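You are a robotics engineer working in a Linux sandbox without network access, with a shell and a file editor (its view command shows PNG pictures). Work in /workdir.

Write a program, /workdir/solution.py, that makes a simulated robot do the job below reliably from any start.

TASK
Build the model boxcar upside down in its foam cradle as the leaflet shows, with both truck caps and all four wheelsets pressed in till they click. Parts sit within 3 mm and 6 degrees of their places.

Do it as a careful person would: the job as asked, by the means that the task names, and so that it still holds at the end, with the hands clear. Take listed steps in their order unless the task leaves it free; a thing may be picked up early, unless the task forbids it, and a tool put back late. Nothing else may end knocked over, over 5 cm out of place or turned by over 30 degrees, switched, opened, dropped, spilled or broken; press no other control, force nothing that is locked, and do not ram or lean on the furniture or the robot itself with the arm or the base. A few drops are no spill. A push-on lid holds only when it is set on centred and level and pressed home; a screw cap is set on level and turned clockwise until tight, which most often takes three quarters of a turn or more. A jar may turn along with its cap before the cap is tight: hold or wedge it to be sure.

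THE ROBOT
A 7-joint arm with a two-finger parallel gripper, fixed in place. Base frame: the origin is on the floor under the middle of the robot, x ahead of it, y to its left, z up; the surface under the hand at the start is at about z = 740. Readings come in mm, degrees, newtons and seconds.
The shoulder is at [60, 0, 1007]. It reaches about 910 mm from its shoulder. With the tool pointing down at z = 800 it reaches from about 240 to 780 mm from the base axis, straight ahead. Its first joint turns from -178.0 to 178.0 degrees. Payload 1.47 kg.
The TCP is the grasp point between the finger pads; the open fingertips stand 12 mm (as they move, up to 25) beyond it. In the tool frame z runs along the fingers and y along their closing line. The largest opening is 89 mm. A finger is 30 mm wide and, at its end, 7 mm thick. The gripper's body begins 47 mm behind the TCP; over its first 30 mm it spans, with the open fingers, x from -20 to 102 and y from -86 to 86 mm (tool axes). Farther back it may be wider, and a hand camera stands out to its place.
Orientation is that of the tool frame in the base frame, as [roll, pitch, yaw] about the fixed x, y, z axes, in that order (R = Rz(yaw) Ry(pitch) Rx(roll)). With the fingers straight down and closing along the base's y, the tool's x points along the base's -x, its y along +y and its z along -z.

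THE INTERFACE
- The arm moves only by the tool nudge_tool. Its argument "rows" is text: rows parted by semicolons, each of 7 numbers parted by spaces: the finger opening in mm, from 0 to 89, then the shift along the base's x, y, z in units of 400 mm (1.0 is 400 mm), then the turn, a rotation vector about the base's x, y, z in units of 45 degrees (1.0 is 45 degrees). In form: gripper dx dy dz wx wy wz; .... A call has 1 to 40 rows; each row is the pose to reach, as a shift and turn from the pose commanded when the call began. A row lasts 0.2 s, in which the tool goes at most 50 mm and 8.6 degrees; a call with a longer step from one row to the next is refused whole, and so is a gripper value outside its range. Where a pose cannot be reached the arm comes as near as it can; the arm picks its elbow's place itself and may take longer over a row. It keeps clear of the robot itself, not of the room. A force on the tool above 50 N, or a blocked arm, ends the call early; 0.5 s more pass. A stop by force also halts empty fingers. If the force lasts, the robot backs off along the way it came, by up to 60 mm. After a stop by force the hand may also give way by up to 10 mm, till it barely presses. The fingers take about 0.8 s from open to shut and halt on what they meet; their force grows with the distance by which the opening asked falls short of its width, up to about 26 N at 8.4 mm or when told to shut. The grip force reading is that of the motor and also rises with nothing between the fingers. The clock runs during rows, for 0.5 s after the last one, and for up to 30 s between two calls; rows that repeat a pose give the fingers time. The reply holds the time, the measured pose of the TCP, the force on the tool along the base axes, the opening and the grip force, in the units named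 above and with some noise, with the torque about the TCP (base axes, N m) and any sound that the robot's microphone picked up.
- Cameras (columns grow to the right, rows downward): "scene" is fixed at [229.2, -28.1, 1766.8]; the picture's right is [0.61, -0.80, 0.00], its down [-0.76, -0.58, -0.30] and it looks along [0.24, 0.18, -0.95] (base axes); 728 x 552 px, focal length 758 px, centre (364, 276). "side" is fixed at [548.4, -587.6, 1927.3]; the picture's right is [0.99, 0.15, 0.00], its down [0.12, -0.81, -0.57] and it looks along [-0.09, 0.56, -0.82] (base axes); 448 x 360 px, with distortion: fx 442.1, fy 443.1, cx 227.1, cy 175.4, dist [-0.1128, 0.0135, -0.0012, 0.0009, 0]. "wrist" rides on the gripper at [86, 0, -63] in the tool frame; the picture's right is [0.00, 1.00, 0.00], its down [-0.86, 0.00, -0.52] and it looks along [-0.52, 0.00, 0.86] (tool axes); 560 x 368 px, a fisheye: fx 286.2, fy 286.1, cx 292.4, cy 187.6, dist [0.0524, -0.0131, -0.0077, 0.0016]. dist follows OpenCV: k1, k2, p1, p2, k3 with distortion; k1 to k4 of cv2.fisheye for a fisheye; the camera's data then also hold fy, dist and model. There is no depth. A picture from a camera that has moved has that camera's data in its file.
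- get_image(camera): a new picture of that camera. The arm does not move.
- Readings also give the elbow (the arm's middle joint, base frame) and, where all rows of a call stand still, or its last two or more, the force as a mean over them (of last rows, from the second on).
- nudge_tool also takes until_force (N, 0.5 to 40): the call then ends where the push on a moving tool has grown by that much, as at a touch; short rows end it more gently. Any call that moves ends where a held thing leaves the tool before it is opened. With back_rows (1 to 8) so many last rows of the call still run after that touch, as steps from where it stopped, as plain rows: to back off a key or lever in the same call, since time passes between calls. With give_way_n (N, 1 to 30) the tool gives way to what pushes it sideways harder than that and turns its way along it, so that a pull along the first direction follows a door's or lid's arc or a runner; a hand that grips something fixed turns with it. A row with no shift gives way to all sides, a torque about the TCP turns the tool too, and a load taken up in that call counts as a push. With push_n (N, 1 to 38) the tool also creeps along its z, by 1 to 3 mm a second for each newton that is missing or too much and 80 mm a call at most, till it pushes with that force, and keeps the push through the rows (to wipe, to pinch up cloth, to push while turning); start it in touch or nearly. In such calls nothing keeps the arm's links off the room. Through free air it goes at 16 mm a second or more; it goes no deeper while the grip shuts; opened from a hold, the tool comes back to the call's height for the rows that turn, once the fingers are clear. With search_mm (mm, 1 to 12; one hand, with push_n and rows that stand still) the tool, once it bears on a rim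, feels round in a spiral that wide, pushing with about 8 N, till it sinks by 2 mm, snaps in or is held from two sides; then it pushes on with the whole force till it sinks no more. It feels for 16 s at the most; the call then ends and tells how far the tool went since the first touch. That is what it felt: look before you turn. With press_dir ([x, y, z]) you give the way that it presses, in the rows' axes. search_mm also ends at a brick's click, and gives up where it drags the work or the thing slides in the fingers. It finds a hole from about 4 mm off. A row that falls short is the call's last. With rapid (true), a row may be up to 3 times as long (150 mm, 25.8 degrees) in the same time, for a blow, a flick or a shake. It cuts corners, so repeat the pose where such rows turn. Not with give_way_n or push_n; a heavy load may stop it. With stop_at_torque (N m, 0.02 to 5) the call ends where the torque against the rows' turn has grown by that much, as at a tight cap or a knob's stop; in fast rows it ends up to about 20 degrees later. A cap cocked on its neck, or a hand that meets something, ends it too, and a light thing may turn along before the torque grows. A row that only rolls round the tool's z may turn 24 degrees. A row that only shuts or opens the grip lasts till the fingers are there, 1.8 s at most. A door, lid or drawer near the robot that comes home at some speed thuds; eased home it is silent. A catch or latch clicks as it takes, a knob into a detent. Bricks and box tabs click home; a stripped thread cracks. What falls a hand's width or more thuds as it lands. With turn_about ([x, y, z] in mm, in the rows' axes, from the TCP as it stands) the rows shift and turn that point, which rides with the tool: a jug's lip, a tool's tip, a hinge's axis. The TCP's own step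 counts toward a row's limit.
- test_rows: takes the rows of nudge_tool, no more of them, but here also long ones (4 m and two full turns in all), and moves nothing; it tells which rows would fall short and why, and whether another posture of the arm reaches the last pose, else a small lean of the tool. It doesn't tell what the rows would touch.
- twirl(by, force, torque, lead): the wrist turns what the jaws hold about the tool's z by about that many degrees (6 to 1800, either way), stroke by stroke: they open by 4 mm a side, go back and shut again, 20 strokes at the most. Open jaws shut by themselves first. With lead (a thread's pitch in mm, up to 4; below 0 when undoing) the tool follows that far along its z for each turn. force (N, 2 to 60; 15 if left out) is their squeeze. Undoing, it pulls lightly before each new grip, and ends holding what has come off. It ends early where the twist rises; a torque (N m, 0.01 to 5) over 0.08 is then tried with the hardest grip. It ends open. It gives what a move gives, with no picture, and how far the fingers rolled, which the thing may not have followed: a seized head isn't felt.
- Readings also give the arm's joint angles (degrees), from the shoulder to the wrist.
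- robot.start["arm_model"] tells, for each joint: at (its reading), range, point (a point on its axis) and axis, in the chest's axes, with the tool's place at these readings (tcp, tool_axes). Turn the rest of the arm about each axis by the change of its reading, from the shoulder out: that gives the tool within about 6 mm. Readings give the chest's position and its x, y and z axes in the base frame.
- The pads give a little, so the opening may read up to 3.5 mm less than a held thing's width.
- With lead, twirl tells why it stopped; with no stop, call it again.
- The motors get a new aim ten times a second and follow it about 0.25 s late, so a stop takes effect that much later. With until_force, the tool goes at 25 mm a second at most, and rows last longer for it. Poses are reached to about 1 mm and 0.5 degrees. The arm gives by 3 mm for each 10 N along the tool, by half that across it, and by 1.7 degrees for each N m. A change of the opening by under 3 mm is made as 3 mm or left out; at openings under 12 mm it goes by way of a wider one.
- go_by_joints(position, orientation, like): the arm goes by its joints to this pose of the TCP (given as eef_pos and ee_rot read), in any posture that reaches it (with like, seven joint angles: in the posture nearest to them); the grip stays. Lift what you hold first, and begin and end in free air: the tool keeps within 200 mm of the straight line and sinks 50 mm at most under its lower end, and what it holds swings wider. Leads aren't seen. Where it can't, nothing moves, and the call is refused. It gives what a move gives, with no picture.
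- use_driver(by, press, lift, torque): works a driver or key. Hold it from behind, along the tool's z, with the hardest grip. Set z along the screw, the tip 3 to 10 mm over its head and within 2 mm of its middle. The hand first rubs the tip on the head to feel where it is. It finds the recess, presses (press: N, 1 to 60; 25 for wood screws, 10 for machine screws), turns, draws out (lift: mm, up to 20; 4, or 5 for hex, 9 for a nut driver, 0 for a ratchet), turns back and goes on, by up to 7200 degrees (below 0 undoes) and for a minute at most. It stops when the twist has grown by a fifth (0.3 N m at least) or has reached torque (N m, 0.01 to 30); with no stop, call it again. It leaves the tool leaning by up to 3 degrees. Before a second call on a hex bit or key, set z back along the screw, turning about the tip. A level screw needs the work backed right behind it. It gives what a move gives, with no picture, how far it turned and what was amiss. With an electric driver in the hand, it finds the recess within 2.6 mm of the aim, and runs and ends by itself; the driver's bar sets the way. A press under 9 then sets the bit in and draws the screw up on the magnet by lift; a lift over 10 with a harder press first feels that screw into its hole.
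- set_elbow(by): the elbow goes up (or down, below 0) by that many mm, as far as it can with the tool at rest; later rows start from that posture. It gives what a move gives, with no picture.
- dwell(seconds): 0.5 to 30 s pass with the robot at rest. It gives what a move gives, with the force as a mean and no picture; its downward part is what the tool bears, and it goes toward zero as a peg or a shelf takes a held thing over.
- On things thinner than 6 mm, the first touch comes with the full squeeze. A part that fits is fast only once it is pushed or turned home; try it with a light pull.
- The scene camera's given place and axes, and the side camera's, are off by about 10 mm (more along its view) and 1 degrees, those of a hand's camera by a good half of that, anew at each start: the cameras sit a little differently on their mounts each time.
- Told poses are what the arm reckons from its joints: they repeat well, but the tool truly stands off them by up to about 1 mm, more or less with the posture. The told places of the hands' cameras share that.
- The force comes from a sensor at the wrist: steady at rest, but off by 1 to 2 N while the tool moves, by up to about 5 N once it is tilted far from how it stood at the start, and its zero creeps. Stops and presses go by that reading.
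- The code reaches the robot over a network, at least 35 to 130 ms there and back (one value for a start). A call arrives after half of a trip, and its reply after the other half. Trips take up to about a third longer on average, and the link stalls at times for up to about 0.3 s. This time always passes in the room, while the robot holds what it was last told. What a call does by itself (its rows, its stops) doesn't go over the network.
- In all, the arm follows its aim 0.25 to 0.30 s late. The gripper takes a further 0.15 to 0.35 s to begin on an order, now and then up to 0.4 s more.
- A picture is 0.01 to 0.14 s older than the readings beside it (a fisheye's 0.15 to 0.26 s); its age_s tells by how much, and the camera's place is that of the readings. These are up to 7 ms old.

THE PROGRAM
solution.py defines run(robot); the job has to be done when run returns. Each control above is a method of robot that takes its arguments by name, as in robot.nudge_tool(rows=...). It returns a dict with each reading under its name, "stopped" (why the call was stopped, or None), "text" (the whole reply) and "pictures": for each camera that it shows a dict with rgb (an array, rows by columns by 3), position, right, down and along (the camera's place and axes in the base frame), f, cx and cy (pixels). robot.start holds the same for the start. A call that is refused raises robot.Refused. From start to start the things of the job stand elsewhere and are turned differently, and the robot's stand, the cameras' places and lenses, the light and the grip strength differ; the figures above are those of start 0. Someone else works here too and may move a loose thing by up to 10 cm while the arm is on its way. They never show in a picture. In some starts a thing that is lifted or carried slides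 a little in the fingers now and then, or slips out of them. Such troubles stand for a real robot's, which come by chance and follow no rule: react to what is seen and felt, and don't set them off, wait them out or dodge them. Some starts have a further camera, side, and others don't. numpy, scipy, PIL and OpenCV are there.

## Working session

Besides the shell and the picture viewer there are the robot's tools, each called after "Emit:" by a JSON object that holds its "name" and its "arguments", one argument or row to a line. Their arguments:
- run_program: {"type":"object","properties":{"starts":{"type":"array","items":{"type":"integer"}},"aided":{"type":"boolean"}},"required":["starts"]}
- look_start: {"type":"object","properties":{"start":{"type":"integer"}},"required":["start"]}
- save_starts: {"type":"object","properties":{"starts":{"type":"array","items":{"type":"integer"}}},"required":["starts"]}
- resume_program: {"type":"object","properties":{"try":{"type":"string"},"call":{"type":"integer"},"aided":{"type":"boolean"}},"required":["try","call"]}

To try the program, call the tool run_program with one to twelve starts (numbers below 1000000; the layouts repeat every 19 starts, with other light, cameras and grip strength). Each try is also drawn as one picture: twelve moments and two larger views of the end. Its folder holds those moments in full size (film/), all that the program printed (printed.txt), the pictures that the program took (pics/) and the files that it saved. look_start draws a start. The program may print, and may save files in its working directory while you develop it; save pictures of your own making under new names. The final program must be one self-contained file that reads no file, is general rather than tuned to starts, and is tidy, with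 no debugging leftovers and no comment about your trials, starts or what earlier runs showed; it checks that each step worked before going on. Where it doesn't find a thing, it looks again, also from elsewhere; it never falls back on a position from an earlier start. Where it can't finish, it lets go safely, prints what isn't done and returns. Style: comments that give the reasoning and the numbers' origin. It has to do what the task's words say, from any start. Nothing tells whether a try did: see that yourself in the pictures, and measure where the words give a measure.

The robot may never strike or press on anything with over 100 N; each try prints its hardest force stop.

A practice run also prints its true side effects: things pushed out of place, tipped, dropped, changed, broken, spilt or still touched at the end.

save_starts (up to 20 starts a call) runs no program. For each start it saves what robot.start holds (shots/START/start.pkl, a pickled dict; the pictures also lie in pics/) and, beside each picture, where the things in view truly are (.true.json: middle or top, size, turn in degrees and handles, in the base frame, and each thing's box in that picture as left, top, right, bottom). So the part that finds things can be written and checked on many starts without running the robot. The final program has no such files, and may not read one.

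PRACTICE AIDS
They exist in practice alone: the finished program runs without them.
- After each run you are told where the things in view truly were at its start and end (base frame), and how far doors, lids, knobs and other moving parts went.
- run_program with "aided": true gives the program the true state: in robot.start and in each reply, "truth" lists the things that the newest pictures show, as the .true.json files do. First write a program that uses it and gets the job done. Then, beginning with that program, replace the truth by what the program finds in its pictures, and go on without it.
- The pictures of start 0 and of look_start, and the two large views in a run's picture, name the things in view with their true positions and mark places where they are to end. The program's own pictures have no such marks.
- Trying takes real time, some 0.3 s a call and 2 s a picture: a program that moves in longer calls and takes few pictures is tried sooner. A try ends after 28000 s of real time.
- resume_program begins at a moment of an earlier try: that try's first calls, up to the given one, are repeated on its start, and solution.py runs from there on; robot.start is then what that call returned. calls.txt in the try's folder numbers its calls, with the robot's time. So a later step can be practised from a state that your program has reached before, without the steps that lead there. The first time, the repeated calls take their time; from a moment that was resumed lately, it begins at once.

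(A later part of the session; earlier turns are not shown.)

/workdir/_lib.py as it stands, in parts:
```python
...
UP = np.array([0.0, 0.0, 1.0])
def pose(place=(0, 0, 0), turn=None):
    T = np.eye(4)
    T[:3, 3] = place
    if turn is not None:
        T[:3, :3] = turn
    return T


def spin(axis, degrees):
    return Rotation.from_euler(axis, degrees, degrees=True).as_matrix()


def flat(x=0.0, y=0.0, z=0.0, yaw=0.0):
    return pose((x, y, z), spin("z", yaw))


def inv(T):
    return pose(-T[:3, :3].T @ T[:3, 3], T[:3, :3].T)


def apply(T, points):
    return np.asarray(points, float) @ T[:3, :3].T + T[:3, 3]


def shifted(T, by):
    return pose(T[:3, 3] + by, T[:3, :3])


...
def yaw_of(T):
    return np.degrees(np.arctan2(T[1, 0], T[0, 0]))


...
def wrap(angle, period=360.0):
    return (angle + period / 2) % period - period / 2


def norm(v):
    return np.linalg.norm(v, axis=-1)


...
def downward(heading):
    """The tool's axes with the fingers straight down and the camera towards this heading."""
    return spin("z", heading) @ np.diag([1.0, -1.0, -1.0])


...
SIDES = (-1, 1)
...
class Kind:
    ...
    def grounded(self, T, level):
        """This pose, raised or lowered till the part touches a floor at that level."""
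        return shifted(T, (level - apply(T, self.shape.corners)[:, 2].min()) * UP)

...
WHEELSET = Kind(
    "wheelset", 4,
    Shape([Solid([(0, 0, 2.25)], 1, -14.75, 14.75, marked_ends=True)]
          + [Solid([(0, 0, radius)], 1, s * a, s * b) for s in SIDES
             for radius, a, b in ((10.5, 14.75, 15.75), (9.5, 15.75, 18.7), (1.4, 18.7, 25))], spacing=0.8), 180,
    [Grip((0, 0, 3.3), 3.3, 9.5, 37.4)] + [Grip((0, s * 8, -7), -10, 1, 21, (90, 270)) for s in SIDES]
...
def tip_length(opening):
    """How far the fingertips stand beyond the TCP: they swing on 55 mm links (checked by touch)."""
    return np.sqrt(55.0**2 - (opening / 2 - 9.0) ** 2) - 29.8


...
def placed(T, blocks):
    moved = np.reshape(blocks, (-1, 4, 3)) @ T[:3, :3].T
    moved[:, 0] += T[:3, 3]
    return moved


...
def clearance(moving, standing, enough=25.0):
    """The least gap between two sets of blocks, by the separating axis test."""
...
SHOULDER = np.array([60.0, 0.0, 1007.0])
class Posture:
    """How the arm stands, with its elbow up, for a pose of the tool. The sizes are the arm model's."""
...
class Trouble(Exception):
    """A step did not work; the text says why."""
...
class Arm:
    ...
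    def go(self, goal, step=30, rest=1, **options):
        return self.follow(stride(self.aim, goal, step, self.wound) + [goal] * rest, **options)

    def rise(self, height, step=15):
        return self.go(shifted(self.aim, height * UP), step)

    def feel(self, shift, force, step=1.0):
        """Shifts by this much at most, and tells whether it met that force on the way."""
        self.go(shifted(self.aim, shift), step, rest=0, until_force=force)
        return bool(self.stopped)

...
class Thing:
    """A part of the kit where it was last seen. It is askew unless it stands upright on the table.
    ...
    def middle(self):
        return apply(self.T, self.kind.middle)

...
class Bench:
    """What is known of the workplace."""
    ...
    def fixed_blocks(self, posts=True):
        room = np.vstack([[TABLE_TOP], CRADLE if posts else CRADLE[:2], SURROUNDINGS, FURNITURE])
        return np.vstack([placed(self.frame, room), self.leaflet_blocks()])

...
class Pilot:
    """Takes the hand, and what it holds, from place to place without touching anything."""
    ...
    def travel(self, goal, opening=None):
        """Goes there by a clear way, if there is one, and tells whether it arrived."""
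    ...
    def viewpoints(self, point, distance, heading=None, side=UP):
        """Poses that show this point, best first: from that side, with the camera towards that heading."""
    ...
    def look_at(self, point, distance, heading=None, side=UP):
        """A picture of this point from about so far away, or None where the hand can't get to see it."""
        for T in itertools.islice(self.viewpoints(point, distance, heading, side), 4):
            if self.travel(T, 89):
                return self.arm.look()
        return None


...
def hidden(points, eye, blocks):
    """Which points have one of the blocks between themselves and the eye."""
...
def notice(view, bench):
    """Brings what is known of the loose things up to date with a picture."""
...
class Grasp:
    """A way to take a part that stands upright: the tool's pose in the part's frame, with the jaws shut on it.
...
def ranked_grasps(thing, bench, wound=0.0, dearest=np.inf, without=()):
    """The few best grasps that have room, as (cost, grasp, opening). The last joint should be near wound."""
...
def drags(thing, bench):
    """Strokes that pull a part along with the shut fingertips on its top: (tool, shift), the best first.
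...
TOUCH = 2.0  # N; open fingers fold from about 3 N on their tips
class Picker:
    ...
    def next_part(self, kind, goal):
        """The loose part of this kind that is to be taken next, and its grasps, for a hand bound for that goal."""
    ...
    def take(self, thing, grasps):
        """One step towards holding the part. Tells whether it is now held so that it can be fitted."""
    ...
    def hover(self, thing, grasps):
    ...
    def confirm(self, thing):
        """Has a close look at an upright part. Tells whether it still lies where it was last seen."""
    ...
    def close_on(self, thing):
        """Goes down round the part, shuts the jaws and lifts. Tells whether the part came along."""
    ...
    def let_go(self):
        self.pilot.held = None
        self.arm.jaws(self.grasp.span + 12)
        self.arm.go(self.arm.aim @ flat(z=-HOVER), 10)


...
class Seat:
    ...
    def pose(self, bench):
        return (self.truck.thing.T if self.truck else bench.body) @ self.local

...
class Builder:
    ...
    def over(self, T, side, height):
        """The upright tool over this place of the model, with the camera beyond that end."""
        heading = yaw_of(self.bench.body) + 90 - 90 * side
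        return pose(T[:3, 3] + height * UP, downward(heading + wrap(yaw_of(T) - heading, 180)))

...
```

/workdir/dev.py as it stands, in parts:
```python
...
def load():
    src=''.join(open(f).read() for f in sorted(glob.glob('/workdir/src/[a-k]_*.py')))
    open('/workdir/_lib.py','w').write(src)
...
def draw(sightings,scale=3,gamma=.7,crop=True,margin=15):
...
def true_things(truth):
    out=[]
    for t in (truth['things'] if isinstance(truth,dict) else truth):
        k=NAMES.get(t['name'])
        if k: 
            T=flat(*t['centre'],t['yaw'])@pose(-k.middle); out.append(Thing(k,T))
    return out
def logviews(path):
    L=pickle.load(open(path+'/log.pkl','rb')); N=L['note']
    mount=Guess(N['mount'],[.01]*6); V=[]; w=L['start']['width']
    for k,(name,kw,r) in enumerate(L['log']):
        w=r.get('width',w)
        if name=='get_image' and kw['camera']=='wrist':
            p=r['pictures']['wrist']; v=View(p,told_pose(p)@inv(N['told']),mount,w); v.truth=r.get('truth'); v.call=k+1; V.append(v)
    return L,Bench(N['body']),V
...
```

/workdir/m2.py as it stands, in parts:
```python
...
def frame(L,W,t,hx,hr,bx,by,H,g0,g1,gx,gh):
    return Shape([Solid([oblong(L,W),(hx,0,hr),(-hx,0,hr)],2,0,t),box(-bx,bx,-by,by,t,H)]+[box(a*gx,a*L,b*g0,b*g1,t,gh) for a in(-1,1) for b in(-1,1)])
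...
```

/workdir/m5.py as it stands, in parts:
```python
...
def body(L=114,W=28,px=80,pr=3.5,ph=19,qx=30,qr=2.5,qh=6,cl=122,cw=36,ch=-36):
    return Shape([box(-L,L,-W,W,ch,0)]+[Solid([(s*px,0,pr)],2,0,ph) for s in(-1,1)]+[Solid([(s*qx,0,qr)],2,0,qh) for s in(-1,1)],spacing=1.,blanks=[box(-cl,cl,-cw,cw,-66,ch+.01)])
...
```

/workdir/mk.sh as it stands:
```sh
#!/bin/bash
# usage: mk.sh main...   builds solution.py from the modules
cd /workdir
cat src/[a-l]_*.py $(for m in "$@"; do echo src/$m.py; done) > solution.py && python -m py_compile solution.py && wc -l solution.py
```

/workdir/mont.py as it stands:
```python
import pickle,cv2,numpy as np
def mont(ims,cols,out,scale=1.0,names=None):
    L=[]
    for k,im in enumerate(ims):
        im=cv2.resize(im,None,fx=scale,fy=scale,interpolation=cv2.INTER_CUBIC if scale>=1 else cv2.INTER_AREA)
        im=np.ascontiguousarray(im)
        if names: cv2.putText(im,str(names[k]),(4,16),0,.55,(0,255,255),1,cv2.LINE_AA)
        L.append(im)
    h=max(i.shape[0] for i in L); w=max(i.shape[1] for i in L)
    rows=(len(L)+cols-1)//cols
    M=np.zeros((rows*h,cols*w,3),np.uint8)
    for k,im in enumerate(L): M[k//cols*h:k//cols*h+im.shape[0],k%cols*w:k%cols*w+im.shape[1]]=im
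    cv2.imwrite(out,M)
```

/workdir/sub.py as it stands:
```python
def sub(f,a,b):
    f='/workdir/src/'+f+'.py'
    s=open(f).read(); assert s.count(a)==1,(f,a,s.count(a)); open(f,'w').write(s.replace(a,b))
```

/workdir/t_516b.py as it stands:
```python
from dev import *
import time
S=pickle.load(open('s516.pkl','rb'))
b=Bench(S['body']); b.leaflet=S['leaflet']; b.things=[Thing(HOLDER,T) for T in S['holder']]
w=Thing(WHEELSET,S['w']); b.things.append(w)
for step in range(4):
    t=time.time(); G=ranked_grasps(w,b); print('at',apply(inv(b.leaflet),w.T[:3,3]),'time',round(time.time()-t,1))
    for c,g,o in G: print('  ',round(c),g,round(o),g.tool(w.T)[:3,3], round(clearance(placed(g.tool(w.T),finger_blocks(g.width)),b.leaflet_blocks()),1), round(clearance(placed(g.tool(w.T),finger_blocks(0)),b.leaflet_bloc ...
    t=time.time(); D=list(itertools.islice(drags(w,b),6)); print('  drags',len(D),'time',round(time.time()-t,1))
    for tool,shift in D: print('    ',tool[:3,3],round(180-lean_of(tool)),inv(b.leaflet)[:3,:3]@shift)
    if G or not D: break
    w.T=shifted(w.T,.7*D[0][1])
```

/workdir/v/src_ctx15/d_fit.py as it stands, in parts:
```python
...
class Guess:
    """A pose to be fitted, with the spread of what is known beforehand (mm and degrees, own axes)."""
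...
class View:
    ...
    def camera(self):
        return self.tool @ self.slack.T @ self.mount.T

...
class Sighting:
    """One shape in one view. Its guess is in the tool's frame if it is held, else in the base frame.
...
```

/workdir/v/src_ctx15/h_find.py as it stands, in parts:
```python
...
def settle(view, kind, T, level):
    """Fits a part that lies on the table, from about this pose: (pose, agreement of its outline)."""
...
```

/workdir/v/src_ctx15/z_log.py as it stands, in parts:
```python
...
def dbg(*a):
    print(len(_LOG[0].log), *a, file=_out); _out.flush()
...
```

```bash
cd /workdir; cat > t_516f.py <<'E'
from dev import *
ims=[]
for d,calls,W in (('runs/060_start459',(47,51,60),(759,220,138)),('runs/060_start478',(49,53,66),(761,218,135)),('runs/060_start497',(50,54),(760,221,139))):
    L,b,V=logviews(d); b.leaflet=L['note']['leaflet']
    for v in V:
        if v.call in calls:
            T,a=settle(v,WHEELSET,flat(W[0],W[1],750.6,W[2]),b.level)
            s=Sighting(v,WHEELSET.shape,Guess(T,[1]*6))
            print(d,v.call,round(a,2),T[:3,3],apply(inv(b.leaflet),v.camera()[:3,3]))
            im=draw([s],scale=4,margin=40); im=cv2.resize(im,(480,480)); ims.append(im)
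while len(ims)%4: ims.append(np.zeros_like(ims[0]))
cv2.imwrite('m516d.png',np.vstack([np.hstack(ims[i:i+4]) for i in range(0,len(ims),4)]))
E
python t_516f.py; grep -n "def settle" -A25 src/h_find.py; grep -n "def agreement" -A22 src/d_fit.py; ls shots | head -3; ls shots/0 shots/0/pics
```

```text
runs/060_start459 47 0.43 [759.2  220.84 750.14] [194.06  -6.5  203.98]
runs/060_start459 51 0.41 [759.14 221.12 750.14] [196.96  -1.99 174.42]
runs/060_start459 60 0.37 [758.92 220.75 750.14] [196.26  -2.3  175.43]
runs/060_start478 49 0.48 [759.62 217.78 749.84] [193.51  -6.78 203.35]
runs/060_start478 53 0.52 [759.83 217.75 749.84] [199.02  -3.68 174.63]
runs/060_start478 66 0.46 [759.9  217.62 749.84] [196.47  -2.72 173.98]
runs/060_start497 50 0.39 [761.07 221.12 750.35] [194.83  -4.71 203.76]
runs/060_start497 54 0.35 [760.56 220.97 750.24] [196.95  -1.14 174.39]
216:def settle(view, kind, T, level):
217-    """Fits a part that lies on the table, from about this pose: (pose, agreement of its outline)."""
218-    # A wheelset may lie with one wheel up on its wooden holder.
219-    spread = [4, 4, 1.5, 5, 0.01, 10] if kind is WHEELSET else [4, 4, 0.3, 0.01, 0.01, 10]
220-    sighting, size = Sighting(view, kind.shape, Guess(T, spread)), kind.high - kind.low
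221-    sighting.hunt(moves_within(max(7, size[0] // 14), 6, min(kind.period, 360 / norm(size) * 1.2)))
222-    # One picture tells the distance only roughly, but the part can't be lower than the table lets it.
223-    T = sighting.guess.T
224-    ray = (view.camera() - T)[:3, 3]
225-    return shifted(T, ray / ray[2] * max(0.0, level - kind.low[2] - T[2, 3])), sighting.agreement()
226-
227-
228-def fit_in_hand(view, kind, planned, otherwise):
229-    """The sighting of a held part. The pads set its middle, roll and heading; along them it may have slid."""
230-    small, reach = kind in (CAP, WHEELSET), max(8, kind.high[0] // 4)
231-    guess = Guess(planned, [4, 0.4, 0.3 if small else 1, 0.3, 0.3 if small else 1, 2 if kind is COUPLER else 0.3])
232-    sighting = Sighting(view, kind.shape, guess, held=True)
233-    sags = (0,) if small else range(0, 9, 2)
234-    moves = [flat(x, 0, -z) for x in np.arange(-reach, reach + 0.1, 0.5) for z in sags]
235-    if kind is COUPLER:  # it is held by its knuckle, 41 mm from the ring, which may have swung down
236-        moves += [flat(41, 0, 3) @ pose(turn=spin("y", -swing)) @ flat(x - 41, 0, -z - 3)
237-                  for swing in range(12, 50, 3) for x in range(-5, 6) for z in (0, 2, 4)]
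238-    sighting.hunt(moves, 4)
239-    # The picture doesn't tell how far away a small part is. A grasp is right to within 2.5 mm along the
240-    # pads, so a part that seems further out has slid down instead. After a miss it is read otherwise.
241-    along = (inv(planned) @ guess.T)[0, 3]
193:    def agreement(self):
194-        """The share of the outline that lies within about a pixel of an edge in the picture."""
195-        self.match(1.5)
196-        votes = self.share * self.outer
197-        return (votes * self.strength * np.exp(-self.gaps**2 / 2)).sum() / max(votes.sum(), 8.0)
198-
199-
200-def fit(sightings, guesses, reaches=(5, 3, 2, 1.5, 1.5)):
201-    """Moves the guesses till the shapes lie on their edges: Gauss-Newton with a shrinking search."""
202-    at = {g: slice(6 * k, 6 * k + 6) for k, g in enumerate(guesses)}
203-    for reach in reaches:
204-        for sighting in sightings:
205-            sighting.match(reach)
206-        for _ in range(3):
207-            H = np.diag(np.concatenate([g.spread**-2.0 for g in guesses]))
208-            b = H @ np.concatenate([untwist(inv(g.T) @ g.prior) for g in guesses])
209-            for sighting in sightings:
210-                residuals, weights, slopes = sighting.equations(0.8 * reach)
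211-                slopes = {g: J for g, J in slopes.items() if g in at}
212-                for g, J in slopes.items():
213-                    b[at[g]] += J.T @ (weights * residuals)
214-                    for h, K in slopes.items():
215-                        H[at[g], at[h]] += J.T @ (K * weights[:, None])
0
1
10
shots/0:
pics
start.pkl

shots/0/pics:
000_scene.json
000_scene.png
000_scene.true.json
000_side.json
000_side.png
000_side.true.json
000_wrist.json
000_wrist.png
000_wrist.true.json
```

View /workdir/m516d.png

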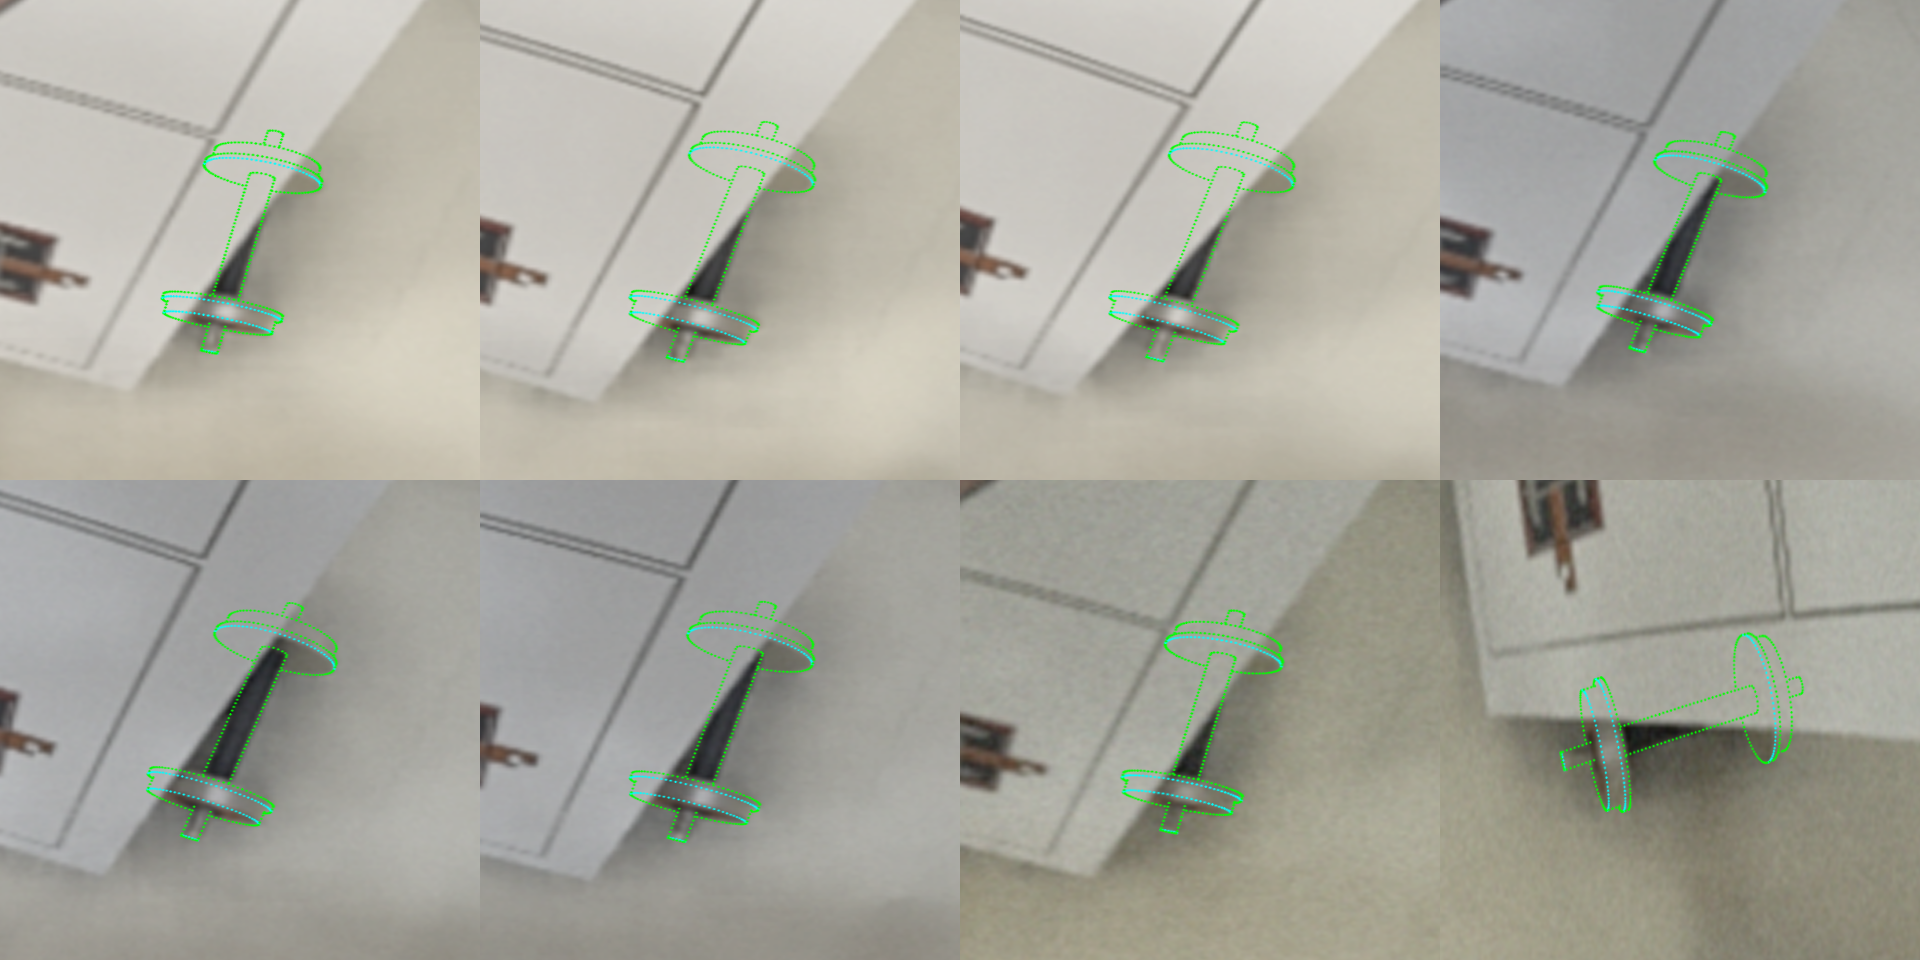

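```bash
cd /workdir; grep -n "def hidden" -A14 src/*.py; grep -n "viewpoints\|look_at" src/[a-l]_*.py | cut -c1-170; cat > t_516g.py <<'E'
from dev import *
S=pickle.load(open('s516.pkl','rb'))
class A: pass
for off in (0,-60,-130):
  sh=lambda T: shifted(T,np.array([off,0,0.]))
  b=Bench(sh(S['body'])); b.leaflet=sh(S['leaflet'])
  a=A(); a.mount=Guess(S['mount'],[1]*6); a.can_follow=lambda r:True; a.aim=pose((600,100,950),downward(-90)); a.wound=Posture(a.aim).wind
  p=Pilot(a,b)
  for x,y in ((220,0),(220,16),(220,36),(220,60),(220,90),(-220,16),(-220,50)):
    w=Thing(WHEELSET,b.leaflet@flat(x,y,10.5)); b.things=[w]
    V=list(p.viewpoints(w.middle(),170))
    seen=[k for k,T in enumerate(V) if not hidden(w.middle()[None],(T@a.mount.T)[:3,3],b.fixed_blocks()).any()]
    G=ranked_grasps(w,b); D=list(itertools.islice(drags(w,b),6))
    print(off,x,y,'views',len(V),seen[:5],'grasps',len(G),'drags',len(D))
E
timeout 250 python t_516g.py &
cat > t_516h.py <<'E'
from dev import *
import json, _lib
new=Grasp.suits
for s in range(19):
    P={}
    for f in glob.glob(f'shots/{s}/pics/*.true.json')+[g for k in range(100,160) if k%19==s for g in glob.glob(f'shots/{k}/pics/*.true.json')]:
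        j=json.load(open(f)); 
        for t in (j['things'] if isinstance(j,dict) else j): P[t['name'],tuple(np.round(t['centre'][:2],-1))]=t
    T=list(P.values()); body=[t for t in T if t['name']=='boxcar body'][0]; lf=[t for t in T if t['name']=='boxcar leaflet'][0]
    b=Bench(flat(*body['centre'][:2],804.1,body['yaw'])); c=apply(inv(b.frame),lf['centre']); b.leaflet=b.frame@flat(c[0],c[1]-67,0)
    b.things=true_things(T); out=[]
    for t in b.things:
        t.T=t.kind.grounded(t.T,b.level)
    for t in b.things:
        Grasp.suits=new; a=ranked_grasps(t,b)
        Grasp.suits=lambda self,*_: self.passes; o=ranked_grasps(t,b)
        if [str(g) for _,g,_ in a]!=[str(g) for _,g,_ in o] or not a: out.append((t.kind.name,[(round(c),str(g)) for c,g,_ in o[:2]],[(round(c),str(g)) for c,g,_ in a[:2]]))
    print(s,len(b.things),out,flush=True)
E
timeout 250 python t_516h.py > h.txt 2>&1; wait; cat h.txt | cut -c1-400
```

```text
src/h_find.py:70:def hidden(points, eye, blocks):
src/h_find.py-71-    """Which points have one of the blocks between themselves and the eye."""
src/h_find.py-72-    result = np.zeros(points.shape[:-1], bool)
src/h_find.py-73-    for middle, *halves in blocks:
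src/h_find.py-74-        to_block = np.linalg.inv(halves).astype(np.float32)
src/h_find.py-75-        start = (eye - middle).astype(np.float32) @ to_block
src/h_find.py-76-        run = (points - eye).astype(np.float32) @ to_block + 1e-9
src/h_find.py-77-        t0, t1 = (-1 - start) / run, (1 - start) / run
src/h_find.py-78-        result |= np.maximum(np.minimum(t0, t1).max(-1), 0) < np.minimum(np.maximum(t0, t1).min(-1), 1)
src/h_find.py-79-    return result
src/h_find.py-80-
src/h_find.py-81-
src/h_find.py-82-def fingers_in(view):
src/h_find.py-83-    return placed(view.tool, [bounds(s) for s in finger_screen(round(view.opening)).blanks])
src/h_find.py-84-
src/g_pilot.py:206:    def viewpoints(self, point, distance, heading=None, side=UP):
src/g_pilot.py:227:    def look_at(self, point, distance, heading=None, side=UP):
src/g_pilot.py:229:        for T in itertools.islice(self.viewpoints(point, distance, heading, side), 4):
src/i_stray.py:209:        views = [pilot.look_at(point, 260 if kind is UNDERFRAME else 180, side=side) for side in sides]
src/j_survey.py:23:        view = pilot.look_at(bench.body[:3, 3], distance, yaw_of(bench.body) + turn)
src/j_survey.py:49:        views.append(pilot.look_at(apply(bench.frame, (x, y, 0)), 270))
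src/j_survey.py:58:        view = pilot.look_at(apply(bench.frame, (x, y, 0)), distance)
src/j_survey.py:72:        view = pilot.look_at(point, distance)
src/k_build.py:85:        if not thing.askew and any(map(pilot.travel, itertools.islice(pilot.viewpoints(thing.middle(), 170), 4))):
src/l_main.py:8:    if not pilot.look_at(bench.body[:3, 3], 280):
0 220 0 views 7 [0, 1, 2, 3, 4] grasps 4 drags 6
0 220 16 views 3 [0, 1, 2] grasps 0 drags 3
0 220 36 views 2 [] grasps 0 drags 0
0 220 60 views 0 [] grasps 0 drags 0
0 220 90 views 0 [] grasps 0 drags 0
0 -220 16 views 1 [] grasps 0 drags 0
0 -220 50 views 0 [] grasps 0 drags 0
-60 220 0 views 7 [0, 1, 2, 3, 4] grasps 4 drags 6
-60 220 16 views 3 [0, 1, 2] grasps 0 drags 0
-60 220 36 views 2 [] grasps 0 drags 0
-60 220 60 views 0 [] grasps 0 drags 0
-60 220 90 views 0 [] grasps 0 drags 0
-60 -220 16 views 2 [0] grasps 0 drags 0
-60 -220 50 views 0 [] grasps 0 drags 0
-130 220 0 views 5 [0, 1, 2, 3, 4] grasps 4 drags 6
-130 220 16 views 1 [0] grasps 0 drags 0
-130 220 36 views 1 [] grasps 0 drags 0
-130 220 60 views 0 [] grasps 0 drags 0
-130 220 90 views 0 [] grasps 0 drags 0
-130 -220 16 views 1 [0] grasps 0 drags 0
-130 -220 50 views 0 [] grasps 0 drags 0
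0 12 []
1 12 []
2 12 []
3 12 [('steel weight', [], [])]
4 12 []
5 12 []
6 12 []
7 13 [('wheelset', [(2, 'w37.4 turn 180 tilt 0 slide 0 skew 0'), (2, 'w37.4 turn 0 tilt 0 slide 0 skew 0')], [(100, 'w21 turn 90 tilt 0 slide 0 skew 0'), (100, 'w21 turn 90 tilt 0 slide 0 skew 0')]), ('wheelset', [(2, 'w37.4 turn 180 tilt 0 slide 0 skew 0'), (2, 'w37.4 turn 0 tilt 0 slide 0 skew 0')], [(100, 'w21 turn 90 tilt 0 slide 0 skew 0'), (100, 'w21 turn 90 tilt 0 slide 0 skew 0')])]
8 12 [('coupler', [], [])]
9 12 []
10 12 []
11 12 []
12 14 [('truck cap', [(3, 'w14 turn 195 tilt 0 slide 0 skew 0'), (4, 'w14 turn 285 tilt 0 slide 0 skew 0')], [(127, 'w14 turn 270 tilt 12 slide -9 skew 0'), (127, 'w14 turn 90 tilt -12 slide 9 skew 0')]), ('truck cap', [(5, 'w14 turn 285 tilt 0 slide -5 skew 0'), (6, 'w14 turn 105 tilt 0 slide 5 skew 0')], [(127, 'w14 turn 270 tilt 12 slide -9 skew 0'), (127, 'w14 turn 90 tilt -12 slide 9 skew 0')
13 12 []
14 12 []
15 12 []
16 12 []
17 12 []
18 12 []
```

```bash
cd /workdir; python - <<'E'
from sub import sub
sub('i_grasp','''        return self.passes and clearance(placed(tool, swept), obstacles) > -0.5
''','''        return self.passes and clearance(placed(tool, swept), obstacles) > -2  # within the blocks' margin
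''')
E
python t_516b.py | head -6
cat > src/y17.py <<'E'


# dev: rolls a wheelset up against the leaflet's corner, then fetches it
def HOOK(b):
    bench, pilot, arm, picker = b.bench, b.pilot, b.arm, b.picker
    corner, right = apply(bench.leaflet, (210, 0, 0)), bench.leaflet[:3, 0]
    loose = bench.loose
    bench.loose = lambda kind: [t for t in loose(kind) if norm(t.middle() - corner) < 125]
    w = min(bench.loose(WHEELSET), key=lambda t: norm(t.middle() - corner))
    assert picker.hover(w, ranked_grasps(w, bench)) and picker.confirm(w) and picker.close_on(w)
    y = np.random.default_rng(int(abs(arm.mount.T[0, 3]) * 1000)).uniform(13, 19)
    there = flat(*apply(bench.leaflet, (256, y, 10.5)), yaw_of(w.T) + wrap(yaw_of(bench.leaflet) - yaw_of(w.T), 180))
    arm.go(shifted(picker.grasp.tool(there), 10 * UP), 5); arm.feel(-14 * UP, TOUCH); picker.let_go(); w.T = there
    for _ in range(3):
        view = pilot.look_at(w.middle(), 200); w.T, a = settle(view, WHEELSET, w.T, bench.level); notice(view, bench)
        w = min(bench.loose(WHEELSET), key=lambda t: norm(t.middle() - corner))
        dbg('now at', apply(inv(bench.leaflet), w.T[:3, 3]), a)
        wheel = min((apply(w.T, (0, s * 17, 0)) for s in SIDES), key=lambda p: norm(p - SHOULDER))
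        d = (wheel - corner) @ right - 10.5
        if d < 4:
            break
        tool = pose(wheel + 17 * right, downward(330) @ spin("xy", (36, 12))) @ flat(14, -6, -tip_length(0))
        assert pilot.travel(shifted(tool, 25 * UP), 0)
        arm.go(tool, 5); arm.go(shifted(tool, -(d + 4) * right), 2); arm.go(tool, 8); arm.rise(40)
        w.T = shifted(w.T, -d * right)
    for _ in range(10):
        thing, grasps = picker.next_part(WHEELSET, b.over(bench.body, 1, 25))
        dbg('next', apply(inv(bench.leaflet), thing.T[:3, 3]), len(grasps))
        if picker.take(thing, grasps):
            raise Trouble('got it')
    raise Trouble('not got')
E
./mk.sh y17 z_log
```

```text
at [221.91  16.48  10.5 ] time 1.5
  drags 3 time 2.1
     [741.35 183.07 787.47] 27 [14.49 -3.88  0.  ]
     [741.35 183.07 787.47] 27 [15.    0.01  0.  ]
     [741.35 183.07 787.47] 27 [14.49  3.89  0.  ]
at [232.06  13.77  10.5 ] time 1.1
2659 solution.py
```

Emit:
{"name": "run_program", "arguments": {
  "starts": [440,459,478,497]
}}

```text
start 440: the program ran to its end; ended at 183 s after 81 calls; force stops 0; side effects: none; picture: runs/061_start440/film.png
truly, at the start (base frame, mm): steel weight middle [416.0, 544.0, 744.0], turned -109.0 degrees; underframe middle [422.0, 193.0, 746.0], turned 138.0 degrees; knuckle coupler middle [317.0, 438.0, 745.0], turned 170.0 degrees; truck frame middle [557.0, 177.0, 748.0], turned 132.0 degrees; knuckle coupler middle [434.0, 295.0, 745.0], turned 97.0 degrees; truck frame middle [739.0, 75.0, 748.0], turned -105.0 degrees; truck cap middle [194.0, 471.0, 745.0], turned 114.0 degrees; wheelset middle [655.0, -80.0, 750.0], turned 140.0 degrees; wheelset middle [786.0, 197.0, 750.0], turned -39.0 degrees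; truck cap middle [392.0, 455.0, 745.0], turned -31.0 degrees; wheelset middle [745.0, -36.0, 750.0], turned 68.0 degrees; wheelset middle [880.0, 111.0, 750.0], turned 32.0 degrees; boxcar body middle [530.0, 304.0, 785.0], turned -45.0 degrees; hinge middle [218.0, 764.0, 1101.0], turned -37.0 degrees; boxcar leaflet middle [627.0, 396.0, 885.0], turned -45.0 degrees
truly, at the end (base frame, mm): steel weight middle [416.0, 544.0, 744.0], turned -109.0 degrees; underframe middle [422.0, 193.0, 746.0], turned 138.0 degrees; knuckle coupler middle [317.0, 438.0, 745.0], turned 170.0 degrees; truck frame middle [557.0, 177.0, 748.0], turned 132.0 degrees; knuckle coupler middle [434.0, 295.0, 745.0], turned 97.0 degrees; truck frame middle [739.0, 75.0, 748.0], turned -105.0 degrees; truck cap middle [194.0, 471.0, 745.0], turned 114.0 degrees; wheelset middle [655.0, -80.0, 750.0], turned 140.0 degrees; wheelset middle [680.0, 155.0, 750.0], turned -85.0 degrees; truck cap middle [392.0, 455.0, 745.0], turned -31.0 degrees; wheelset middle [745.0, -36.0, 750.0], turned 68.0 degrees; wheelset middle [880.0, 111.0, 750.0], turned 32.0 degrees; boxcar leaflet middle [627.0, 396.0, 885.0], turned -45.0 degrees; boxcar body middle [530.0, 304.0, 785.0], turned -45.0 degrees; wheelset holder middle [629.0, 50.0, 743.0], turned -45.0 degrees
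Stopped: got it.
Not done: steel weight, underframe, coupler at the left end, coupler at the right end, truck frame at the left end, truck frame at the right end, truck cap at the left end, truck cap at the right end, wheelset at the left end, wheelset at the left end, wheelset at the right end, wheelset at the right end.
cpu 78 calls 81 pics 14

start 459: the program ran to its end; ended at 350 s after 135 calls; force stops 0; side effects: none; picture: runs/061_start459/film.png
truly, at the start (base frame, mm): steel weight middle [416.0, 544.0, 744.0], turned -109.0 degrees; underframe middle [422.0, 193.0, 746.0], turned 138.0 degrees; knuckle coupler middle [317.0, 438.0, 745.0], turned 170.0 degrees; truck frame middle [557.0, 177.0, 748.0], turned 132.0 degrees; knuckle coupler middle [434.0, 295.0, 745.0], turned 97.0 degrees; truck frame middle [739.0, 75.0, 748.0], turned -105.0 degrees; truck cap middle [194.0, 471.0, 745.0], turned 114.0 degrees; wheelset middle [655.0, -80.0, 750.0], turned 140.0 degrees; wheelset middle [786.0, 197.0, 750.0], turned -39.0 degrees; truck cap middle [392.0, 455.0, 745.0], turned -31.0 degrees; wheelset middle [745.0, -36.0, 750.0], turned 68.0 degrees; wheelset middle [880.0, 111.0, 750.0], turned 32.0 degrees; boxcar leaflet middle [627.0, 396.0, 885.0], turned -45.0 degrees; boxcar body middle [530.0, 304.0, 785.0], turned -45.0 degrees
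truly, at the end (base frame, mm): steel weight middle [416.0, 544.0, 744.0], turned -109.0 degrees; underframe middle [422.0, 193.0, 746.0], turned 138.0 degrees; knuckle coupler middle [317.0, 438.0, 745.0], turned 170.0 degrees; truck frame middle [557.0, 177.0, 748.0], turned 132.0 degrees; knuckle coupler middle [434.0, 295.0, 745.0], turned 97.0 degrees; truck frame middle [739.0, 75.0, 748.0], turned -105.0 degrees; truck cap middle [194.0, 471.0, 745.0], turned 114.0 degrees; wheelset middle [655.0, -80.0, 750.0], turned 140.0 degrees; wheelset middle [754.0, 211.0, 751.0], turned 119.0 degrees; truck cap middle [392.0, 455.0, 745.0], turned -31.0 degrees; wheelset middle [745.0, -36.0, 750.0], turned 68.0 degrees; wheelset middle [880.0, 111.0, 750.0], turned 32.0 degrees; boxcar body middle [530.0, 304.0, 785.0], turned -45.0 degrees; boxcar leaflet middle [627.0, 396.0, 885.0], turned -45.0 degrees; wheelset holder middle [629.0, 50.0, 743.0], turned -45.0 degrees
Stopped: not got.
Not done: steel weight, underframe, coupler at the left end, coupler at the right end, truck frame at the left end, truck frame at the right end, truck cap at the left end, truck cap at the right end, wheelset at the left end, wheelset at the left end, wheelset at the right end, wheelset at the right end.
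cpu 224 calls 135 pics 32

start 478: the program ran to its end; ended at 400 s after 156 calls; force stops 0; side effects: none; picture: runs/061_start478/film.png
truly, at the start (base frame, mm): steel weight middle [416.0, 544.0, 744.0], turned -109.0 degrees; underframe middle [422.0, 193.0, 746.0], turned 138.0 degrees; knuckle coupler middle [317.0, 438.0, 745.0], turned 170.0 degrees; truck frame middle [557.0, 177.0, 748.0], turned 132.0 degrees; knuckle coupler middle [434.0, 295.0, 745.0], turned 97.0 degrees; truck frame middle [739.0, 75.0, 748.0], turned -105.0 degrees; truck cap middle [194.0, 471.0, 745.0], turned 114.0 degrees; wheelset middle [655.0, -80.0, 750.0], turned 140.0 degrees; wheelset middle [786.0, 197.0, 750.0], turned -39.0 degrees; truck cap middle [392.0, 455.0, 745.0], turned -31.0 degrees; wheelset middle [745.0, -36.0, 750.0], turned 68.0 degrees; wheelset middle [880.0, 111.0, 750.0], turned 32.0 degrees; boxcar body middle [530.0, 304.0, 785.0], turned -45.0 degrees; boxcar leaflet middle [627.0, 396.0, 885.0], turned -45.0 degrees; wheelset holder middle [629.0, 50.0, 743.0], turned -45.0 degrees
truly, at the end (base frame, mm): steel weight middle [416.0, 544.0, 744.0], turned -109.0 degrees; underframe middle [422.0, 193.0, 746.0], turned 138.0 degrees; knuckle coupler middle [317.0, 438.0, 745.0], turned 170.0 degrees; truck frame middle [557.0, 177.0, 748.0], turned 132.0 degrees; knuckle coupler middle [434.0, 295.0, 745.0], turned 97.0 degrees; truck frame middle [739.0, 75.0, 748.0], turned -105.0 degrees; truck cap middle [194.0, 471.0, 745.0], turned 114.0 degrees; wheelset middle [655.0, -80.0, 750.0], turned 140.0 degrees; wheelset middle [753.0, 203.0, 750.0], turned 118.0 degrees; truck cap middle [392.0, 455.0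, 745.0], turned -31.0 degrees; wheelset middle [745.0, -36.0, 750.0], turned 68.0 degrees; wheelset middle [880.0, 111.0, 750.0], turned 32.0 degrees; boxcar body middle [530.0, 304.0, 785.0], turned -45.0 degrees; boxcar leaflet middle [627.0, 396.0, 885.0], turned -45.0 degrees; wheelset holder middle [629.0, 50.0, 743.0], turned -45.0 degrees
Stopped: not got.
Not done: steel weight, underframe, coupler at the left end, coupler at the right end, truck frame at the left end, truck frame at the right end, truck cap at the left end, truck cap at the right end, wheelset at the left end, wheelset at the left end, wheelset at the right end, wheelset at the right end.
cpu 250 calls 156 pics 36

start 497: the program ran to its end; ended at 319 s after 128 calls; force stops 0; side effects: none; picture: runs/061_start497/film.png
truly, at the start (base frame, mm): steel weight middle [416.0, 544.0, 744.0], turned -109.0 degrees; underframe middle [422.0, 193.0, 746.0], turned 138.0 degrees; knuckle coupler middle [317.0, 438.0, 745.0], turned 170.0 degrees; truck frame middle [557.0, 177.0, 748.0], turned 132.0 degrees; knuckle coupler middle [434.0, 295.0, 745.0], turned 97.0 degrees; truck frame middle [739.0, 75.0, 748.0], turned -105.0 degrees; truck cap middle [194.0, 471.0, 745.0], turned 114.0 degrees; wheelset middle [655.0, -80.0, 750.0], turned 140.0 degrees; wheelset middle [786.0, 197.0, 750.0], turned -39.0 degrees; truck cap middle [392.0, 455.0, 745.0], turned -31.0 degrees; wheelset middle [745.0, -36.0, 750.0], turned 68.0 degrees; wheelset middle [880.0, 111.0, 750.0], turned 32.0 degrees; coach bolt middle [29.0, 685.0, 1109.0], turned -18.0 degrees; hinge middle [218.0, 764.0, 1101.0], turned -37.0 degrees
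truly, at the end (base frame, mm): steel weight middle [416.0, 544.0, 744.0], turned -109.0 degrees; underframe middle [422.0, 193.0, 746.0], turned 138.0 degrees; knuckle coupler middle [317.0, 438.0, 745.0], turned 170.0 degrees; truck frame middle [557.0, 177.0, 748.0], turned 132.0 degrees; knuckle coupler middle [434.0, 295.0, 745.0], turned 97.0 degrees; truck frame middle [739.0, 75.0, 748.0], turned -105.0 degrees; truck cap middle [194.0, 471.0, 745.0], turned 114.0 degrees; wheelset middle [655.0, -80.0, 750.0], turned 140.0 degrees; wheelset middle [681.0, 155.0, 750.0], turned -99.0 degrees; truck cap middle [392.0, 455.0, 745.0], turned -31.0 degrees; wheelset middle [745.0, -36.0, 750.0], turned 68.0 degrees; wheelset middle [880.0, 111.0, 750.0], turned 32.0 degrees; boxcar body middle [530.0, 304.0, 785.0], turned -45.0 degrees; boxcar leaflet middle [627.0, 396.0, 885.0], turned -45.0 degrees; wheelset holder middle [629.0, 50.0, 743.0], turned -45.0 degrees
The wheelset has slipped out of the hand and is looked for.
Stopped: got it.
Not done: steel weight, underframe, coupler at the left end, coupler at the right end, truck frame at the left end, truck frame at the right end, truck cap at the left end, truck cap at the right end, wheelset at the left end, wheelset at the left end, wheelset at the right end, wheelset at the right end.
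cpu 124 calls 128 pics 23
```

```bash
cd /workdir; for d in runs/061_*; do echo == $d; cut -c1-200 $d/dev.txt | grep -v "^ *File\|^    \|things" | tail -40; done
```

```text
== runs/061_start440
39 approach wheelset w21 turn 90 tilt 34 slide 5 skew 0 moved [ 0.23  0.48  0.01  0.41 -0.01 -0.52] agree 0.65 True
42 down False -0.23
43 shut 20.8 21
52 now at [249.81  15.67  10.5 ] 0.6488774675487038
63 now at [212.29  14.79  10.57] 0.15014670508319236
63 next [250.19   2.21  10.5 ] 4
66 approach wheelset w37.4 turn 180 tilt -24 slide 0 skew 0 moved [1.   0.99 0.01 0.38 0.   0.24] agree 0.67 True
69 down False -0.74
70 shut 36.8 37.4
71 Traceback (most recent call last):
<run_path>.Trouble: got it

74 set down [218.57  -6.27  35.75] lean 24 -> 0 True -0.4 36.8
== runs/061_start459
69 no way wheelset
72 search wheelset [223.37  91.72] [0.53]
72 next [220.14  25.98  10.5 ] 0
76 approach wheelset w21 turn 90 tilt 34 slide 5 skew 0 moved [-0.1  -0.31  0.02 -2.56 -0.   -0.74] agree 0.72 True
76 no way wheelset
79 search wheelset [223.42  91.57] [0.47]
79 next [220.15  26.    10.5 ] 0
83 approach wheelset w21 turn 90 tilt 34 slide 5 skew 0 moved [-0.2  -0.2  -0.    1.34 -0.   -0.49] agree 0.7 True
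83 no way wheelset
86 search wheelset [223.15  91.95] [0.51]
86 next [220.34  25.73  10.5 ] 0
90 approach wheelset w21 turn 90 tilt 34 slide 5 skew 0 moved [ 0.06 -0.32  0.   -0.41 -0.   -1.12] agree 0.69 True
90 no way wheelset
93 search wheelset [223.77  91.91] [0.51]
93 next [220.44  25.93  10.5 ] 0
97 approach wheelset w21 turn 90 tilt 34 slide 5 skew 0 moved [ 0.24  0.01 -0.    0.99  0.   -0.51] agree 0.7 True
97 no way wheelset
100 search wheelset [224.1   91.85] [0.52]
100 next [220.22  25.81  10.5 ] 0
104 approach wheelset w21 turn 90 tilt 34 slide 5 skew 0 moved [-0.27 -0.33  0.01 -0.44 -0.   -0.13] agree 0.68 True
104 no way wheelset
107 search wheelset [223.51  91.29] [0.48]
107 next [220.    25.97  10.5 ] 0
111 approach wheelset w21 turn 90 tilt 34 slide 5 skew 0 moved [-0.35 -0.33  0.01 -0.36 -0.   -1.27] agree 0.68 True
111 no way wheelset
114 search wheelset [223.17  91.95] [0.5]
114 next [220.31  26.16  10.5 ] 0
118 approach wheelset w21 turn 90 tilt 34 slide 5 skew 0 moved [ 0.04  0.1   0.    1.43  0.   -0.72] agree 0.7 True
118 no way wheelset
121 search wheelset [223.57  92.32] [0.53]
121 next [220.32  25.83  10.5 ] 0
125 approach wheelset w21 turn 90 tilt 34 slide 5 skew 0 moved [ 0.1  -0.31 -0.    0.95  0.   -0.18] agree 0.73 True
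125 no way wheelset
128 search wheelset [223.13  91.28] [0.48]
128 next [220.31  26.23  10.5 ] 0
132 approach wheelset w21 turn 90 tilt 34 slide 5 skew 0 moved [-0.26  0.01  0.    0.9   0.04 -0.97] agree 0.71 True
132 no way wheelset
132 Traceback (most recent call last):
<run_path>.Trouble: not got

== runs/061_start478
84 search wheelset [231.02  80.74] [0.54]
84 next [225.06  20.01  10.5 ] 0
88 approach wheelset w21 turn 90 tilt 34 slide 5 skew 0 moved [ 0.13  0.11  0.    2.33 -0.02  0.17] agree 0.77 True
88 no way wheelset
91 search wheelset [227.94  85.75] []
94 search wheelset [149.43 -44.17] [0.5]
94 next [225.3   19.73  10.5 ] 0
98 approach wheelset w21 turn 90 tilt 34 slide 5 skew 0 moved [ 0.02 -0.09  0.   -0.48  0.08 -0.23] agree 0.79 True
98 no way wheelset
101 search wheelset [228.96  86.01] []
104 search wheelset [434.6   -0.33] [0.49]
104 next [224.23  20.77  10.5 ] 0
109 approach wheelset w21 turn 90 tilt 34 slide 5 skew 0 moved [-0.81  0.53  0.04  4.03 -0.06  4.19] agree 0.76 True
109 no way wheelset
112 search wheelset [226.96  86.43] []
115 search wheelset [164.01 -43.92] [0.52]
115 next [224.99  19.66  10.5 ] 0
119 approach wheelset w21 turn 90 tilt 34 slide 5 skew 0 moved [-0.03 -0.17  0.   -0.78  0.01 -0.63] agree 0.76 True
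119 no way wheelset
122 search wheelset [228.21  85.19] []
125 search wheelset [164.12 -44.87] [0.55]
125 next [224.93  19.75  10.5 ] 0
129 approach wheelset w21 turn 90 tilt 34 slide 5 skew 0 moved [-0.14  0.06 -0.   -0.92 -0.01 -0.28] agree 0.76 True
129 no way wheelset
132 search wheelset [228.83  85.55] []
135 search wheelset [164.53 -44.44] [0.57]
135 next [224.82  19.61  10.5 ] 0
139 approach wheelset w21 turn 90 tilt 34 slide 5 skew 0 moved [-0.13 -0.15  0.   -0.31 -0.01 -0.65] agree 0.76 True
139 no way wheelset
142 search wheelset [228.47  84.92] [0.59]
142 next [224.88  19.9   10.5 ] 0
146 approach wheelset w21 turn 90 tilt 34 slide 5 skew 0 moved [-0.2   0.07  0.    1.14  0.04 -0.2 ] agree 0.75 True
146 no way wheelset
149 search wheelset [227.91  85.49] [0.58]
149 next [224.88  20.28  10.5 ] 0
153 approach wheelset w21 turn 90 tilt 34 slide 5 skew 0 moved [-0.42  0.38  0.01  2.49 -0.   -0.07] agree 0.78 True
153 no way wheelset
153 Traceback (most recent call last):
<run_path>.Trouble: not got

== runs/061_start497
42 approach wheelset w21 turn 90 tilt 43 slide 5 skew 0 moved [-0.19 -0.31 -0.   -0.36 -0.    0.36] agree 0.75 True
45 down False -0.26
46 shut 20.8 21
55 now at [262.71  15.5   10.5 ] 0.7561638198322508
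66 now at [213.68  17.91  10.7 ] 0.2388228233110409
66 next [243.73  10.5   10.5 ] 4
69 approach wheelset w37.4 turn 180 tilt -12 slide 12 skew -15 moved [ 0.29  0.12 -0.    0.12 -0.    0.57] agree 0.71 True
72 down False -0.09
73 shut 38.4 37.4
74 LOST wheelset [257.46  61.78  53.26]
79 search wheelset [257.4   62.34] [0.66]
79 next [247.94  13.53  10.5 ] 4
82 approach wheelset w37.4 turn 180 tilt -12 slide 12 skew -15 moved [ 0.42  0.27 -0.   -0.88 -0.01  0.09] agree 0.7 True
85 down False 0.22
86 shut 4.0 37.4
100 examine wheelset [251.  80.  11.] -> [258. 102.  10.] flat 0 [0.29, 0.29] 0.71
110 examine wheelset [258. 102.  10.] -> [258. 101.  11.] flat 0 [0.3, 0.3] 0.7
110 next [253.79  34.83  10.72] 4
113 approach wheelset w37.4 turn 0 tilt 43 slide 0 skew 0 moved [ 0.1  -0.08 -0.22  0.18 -0.   -0.27] agree 0.69 True
116 down False 0.44
117 shut 36.8 37.4
118 Traceback (most recent call last):
<run_path>.Trouble: got it

121 set down [221.21 -14.16  30.71] lean 43 -> 0 True 0.1 36.8
```

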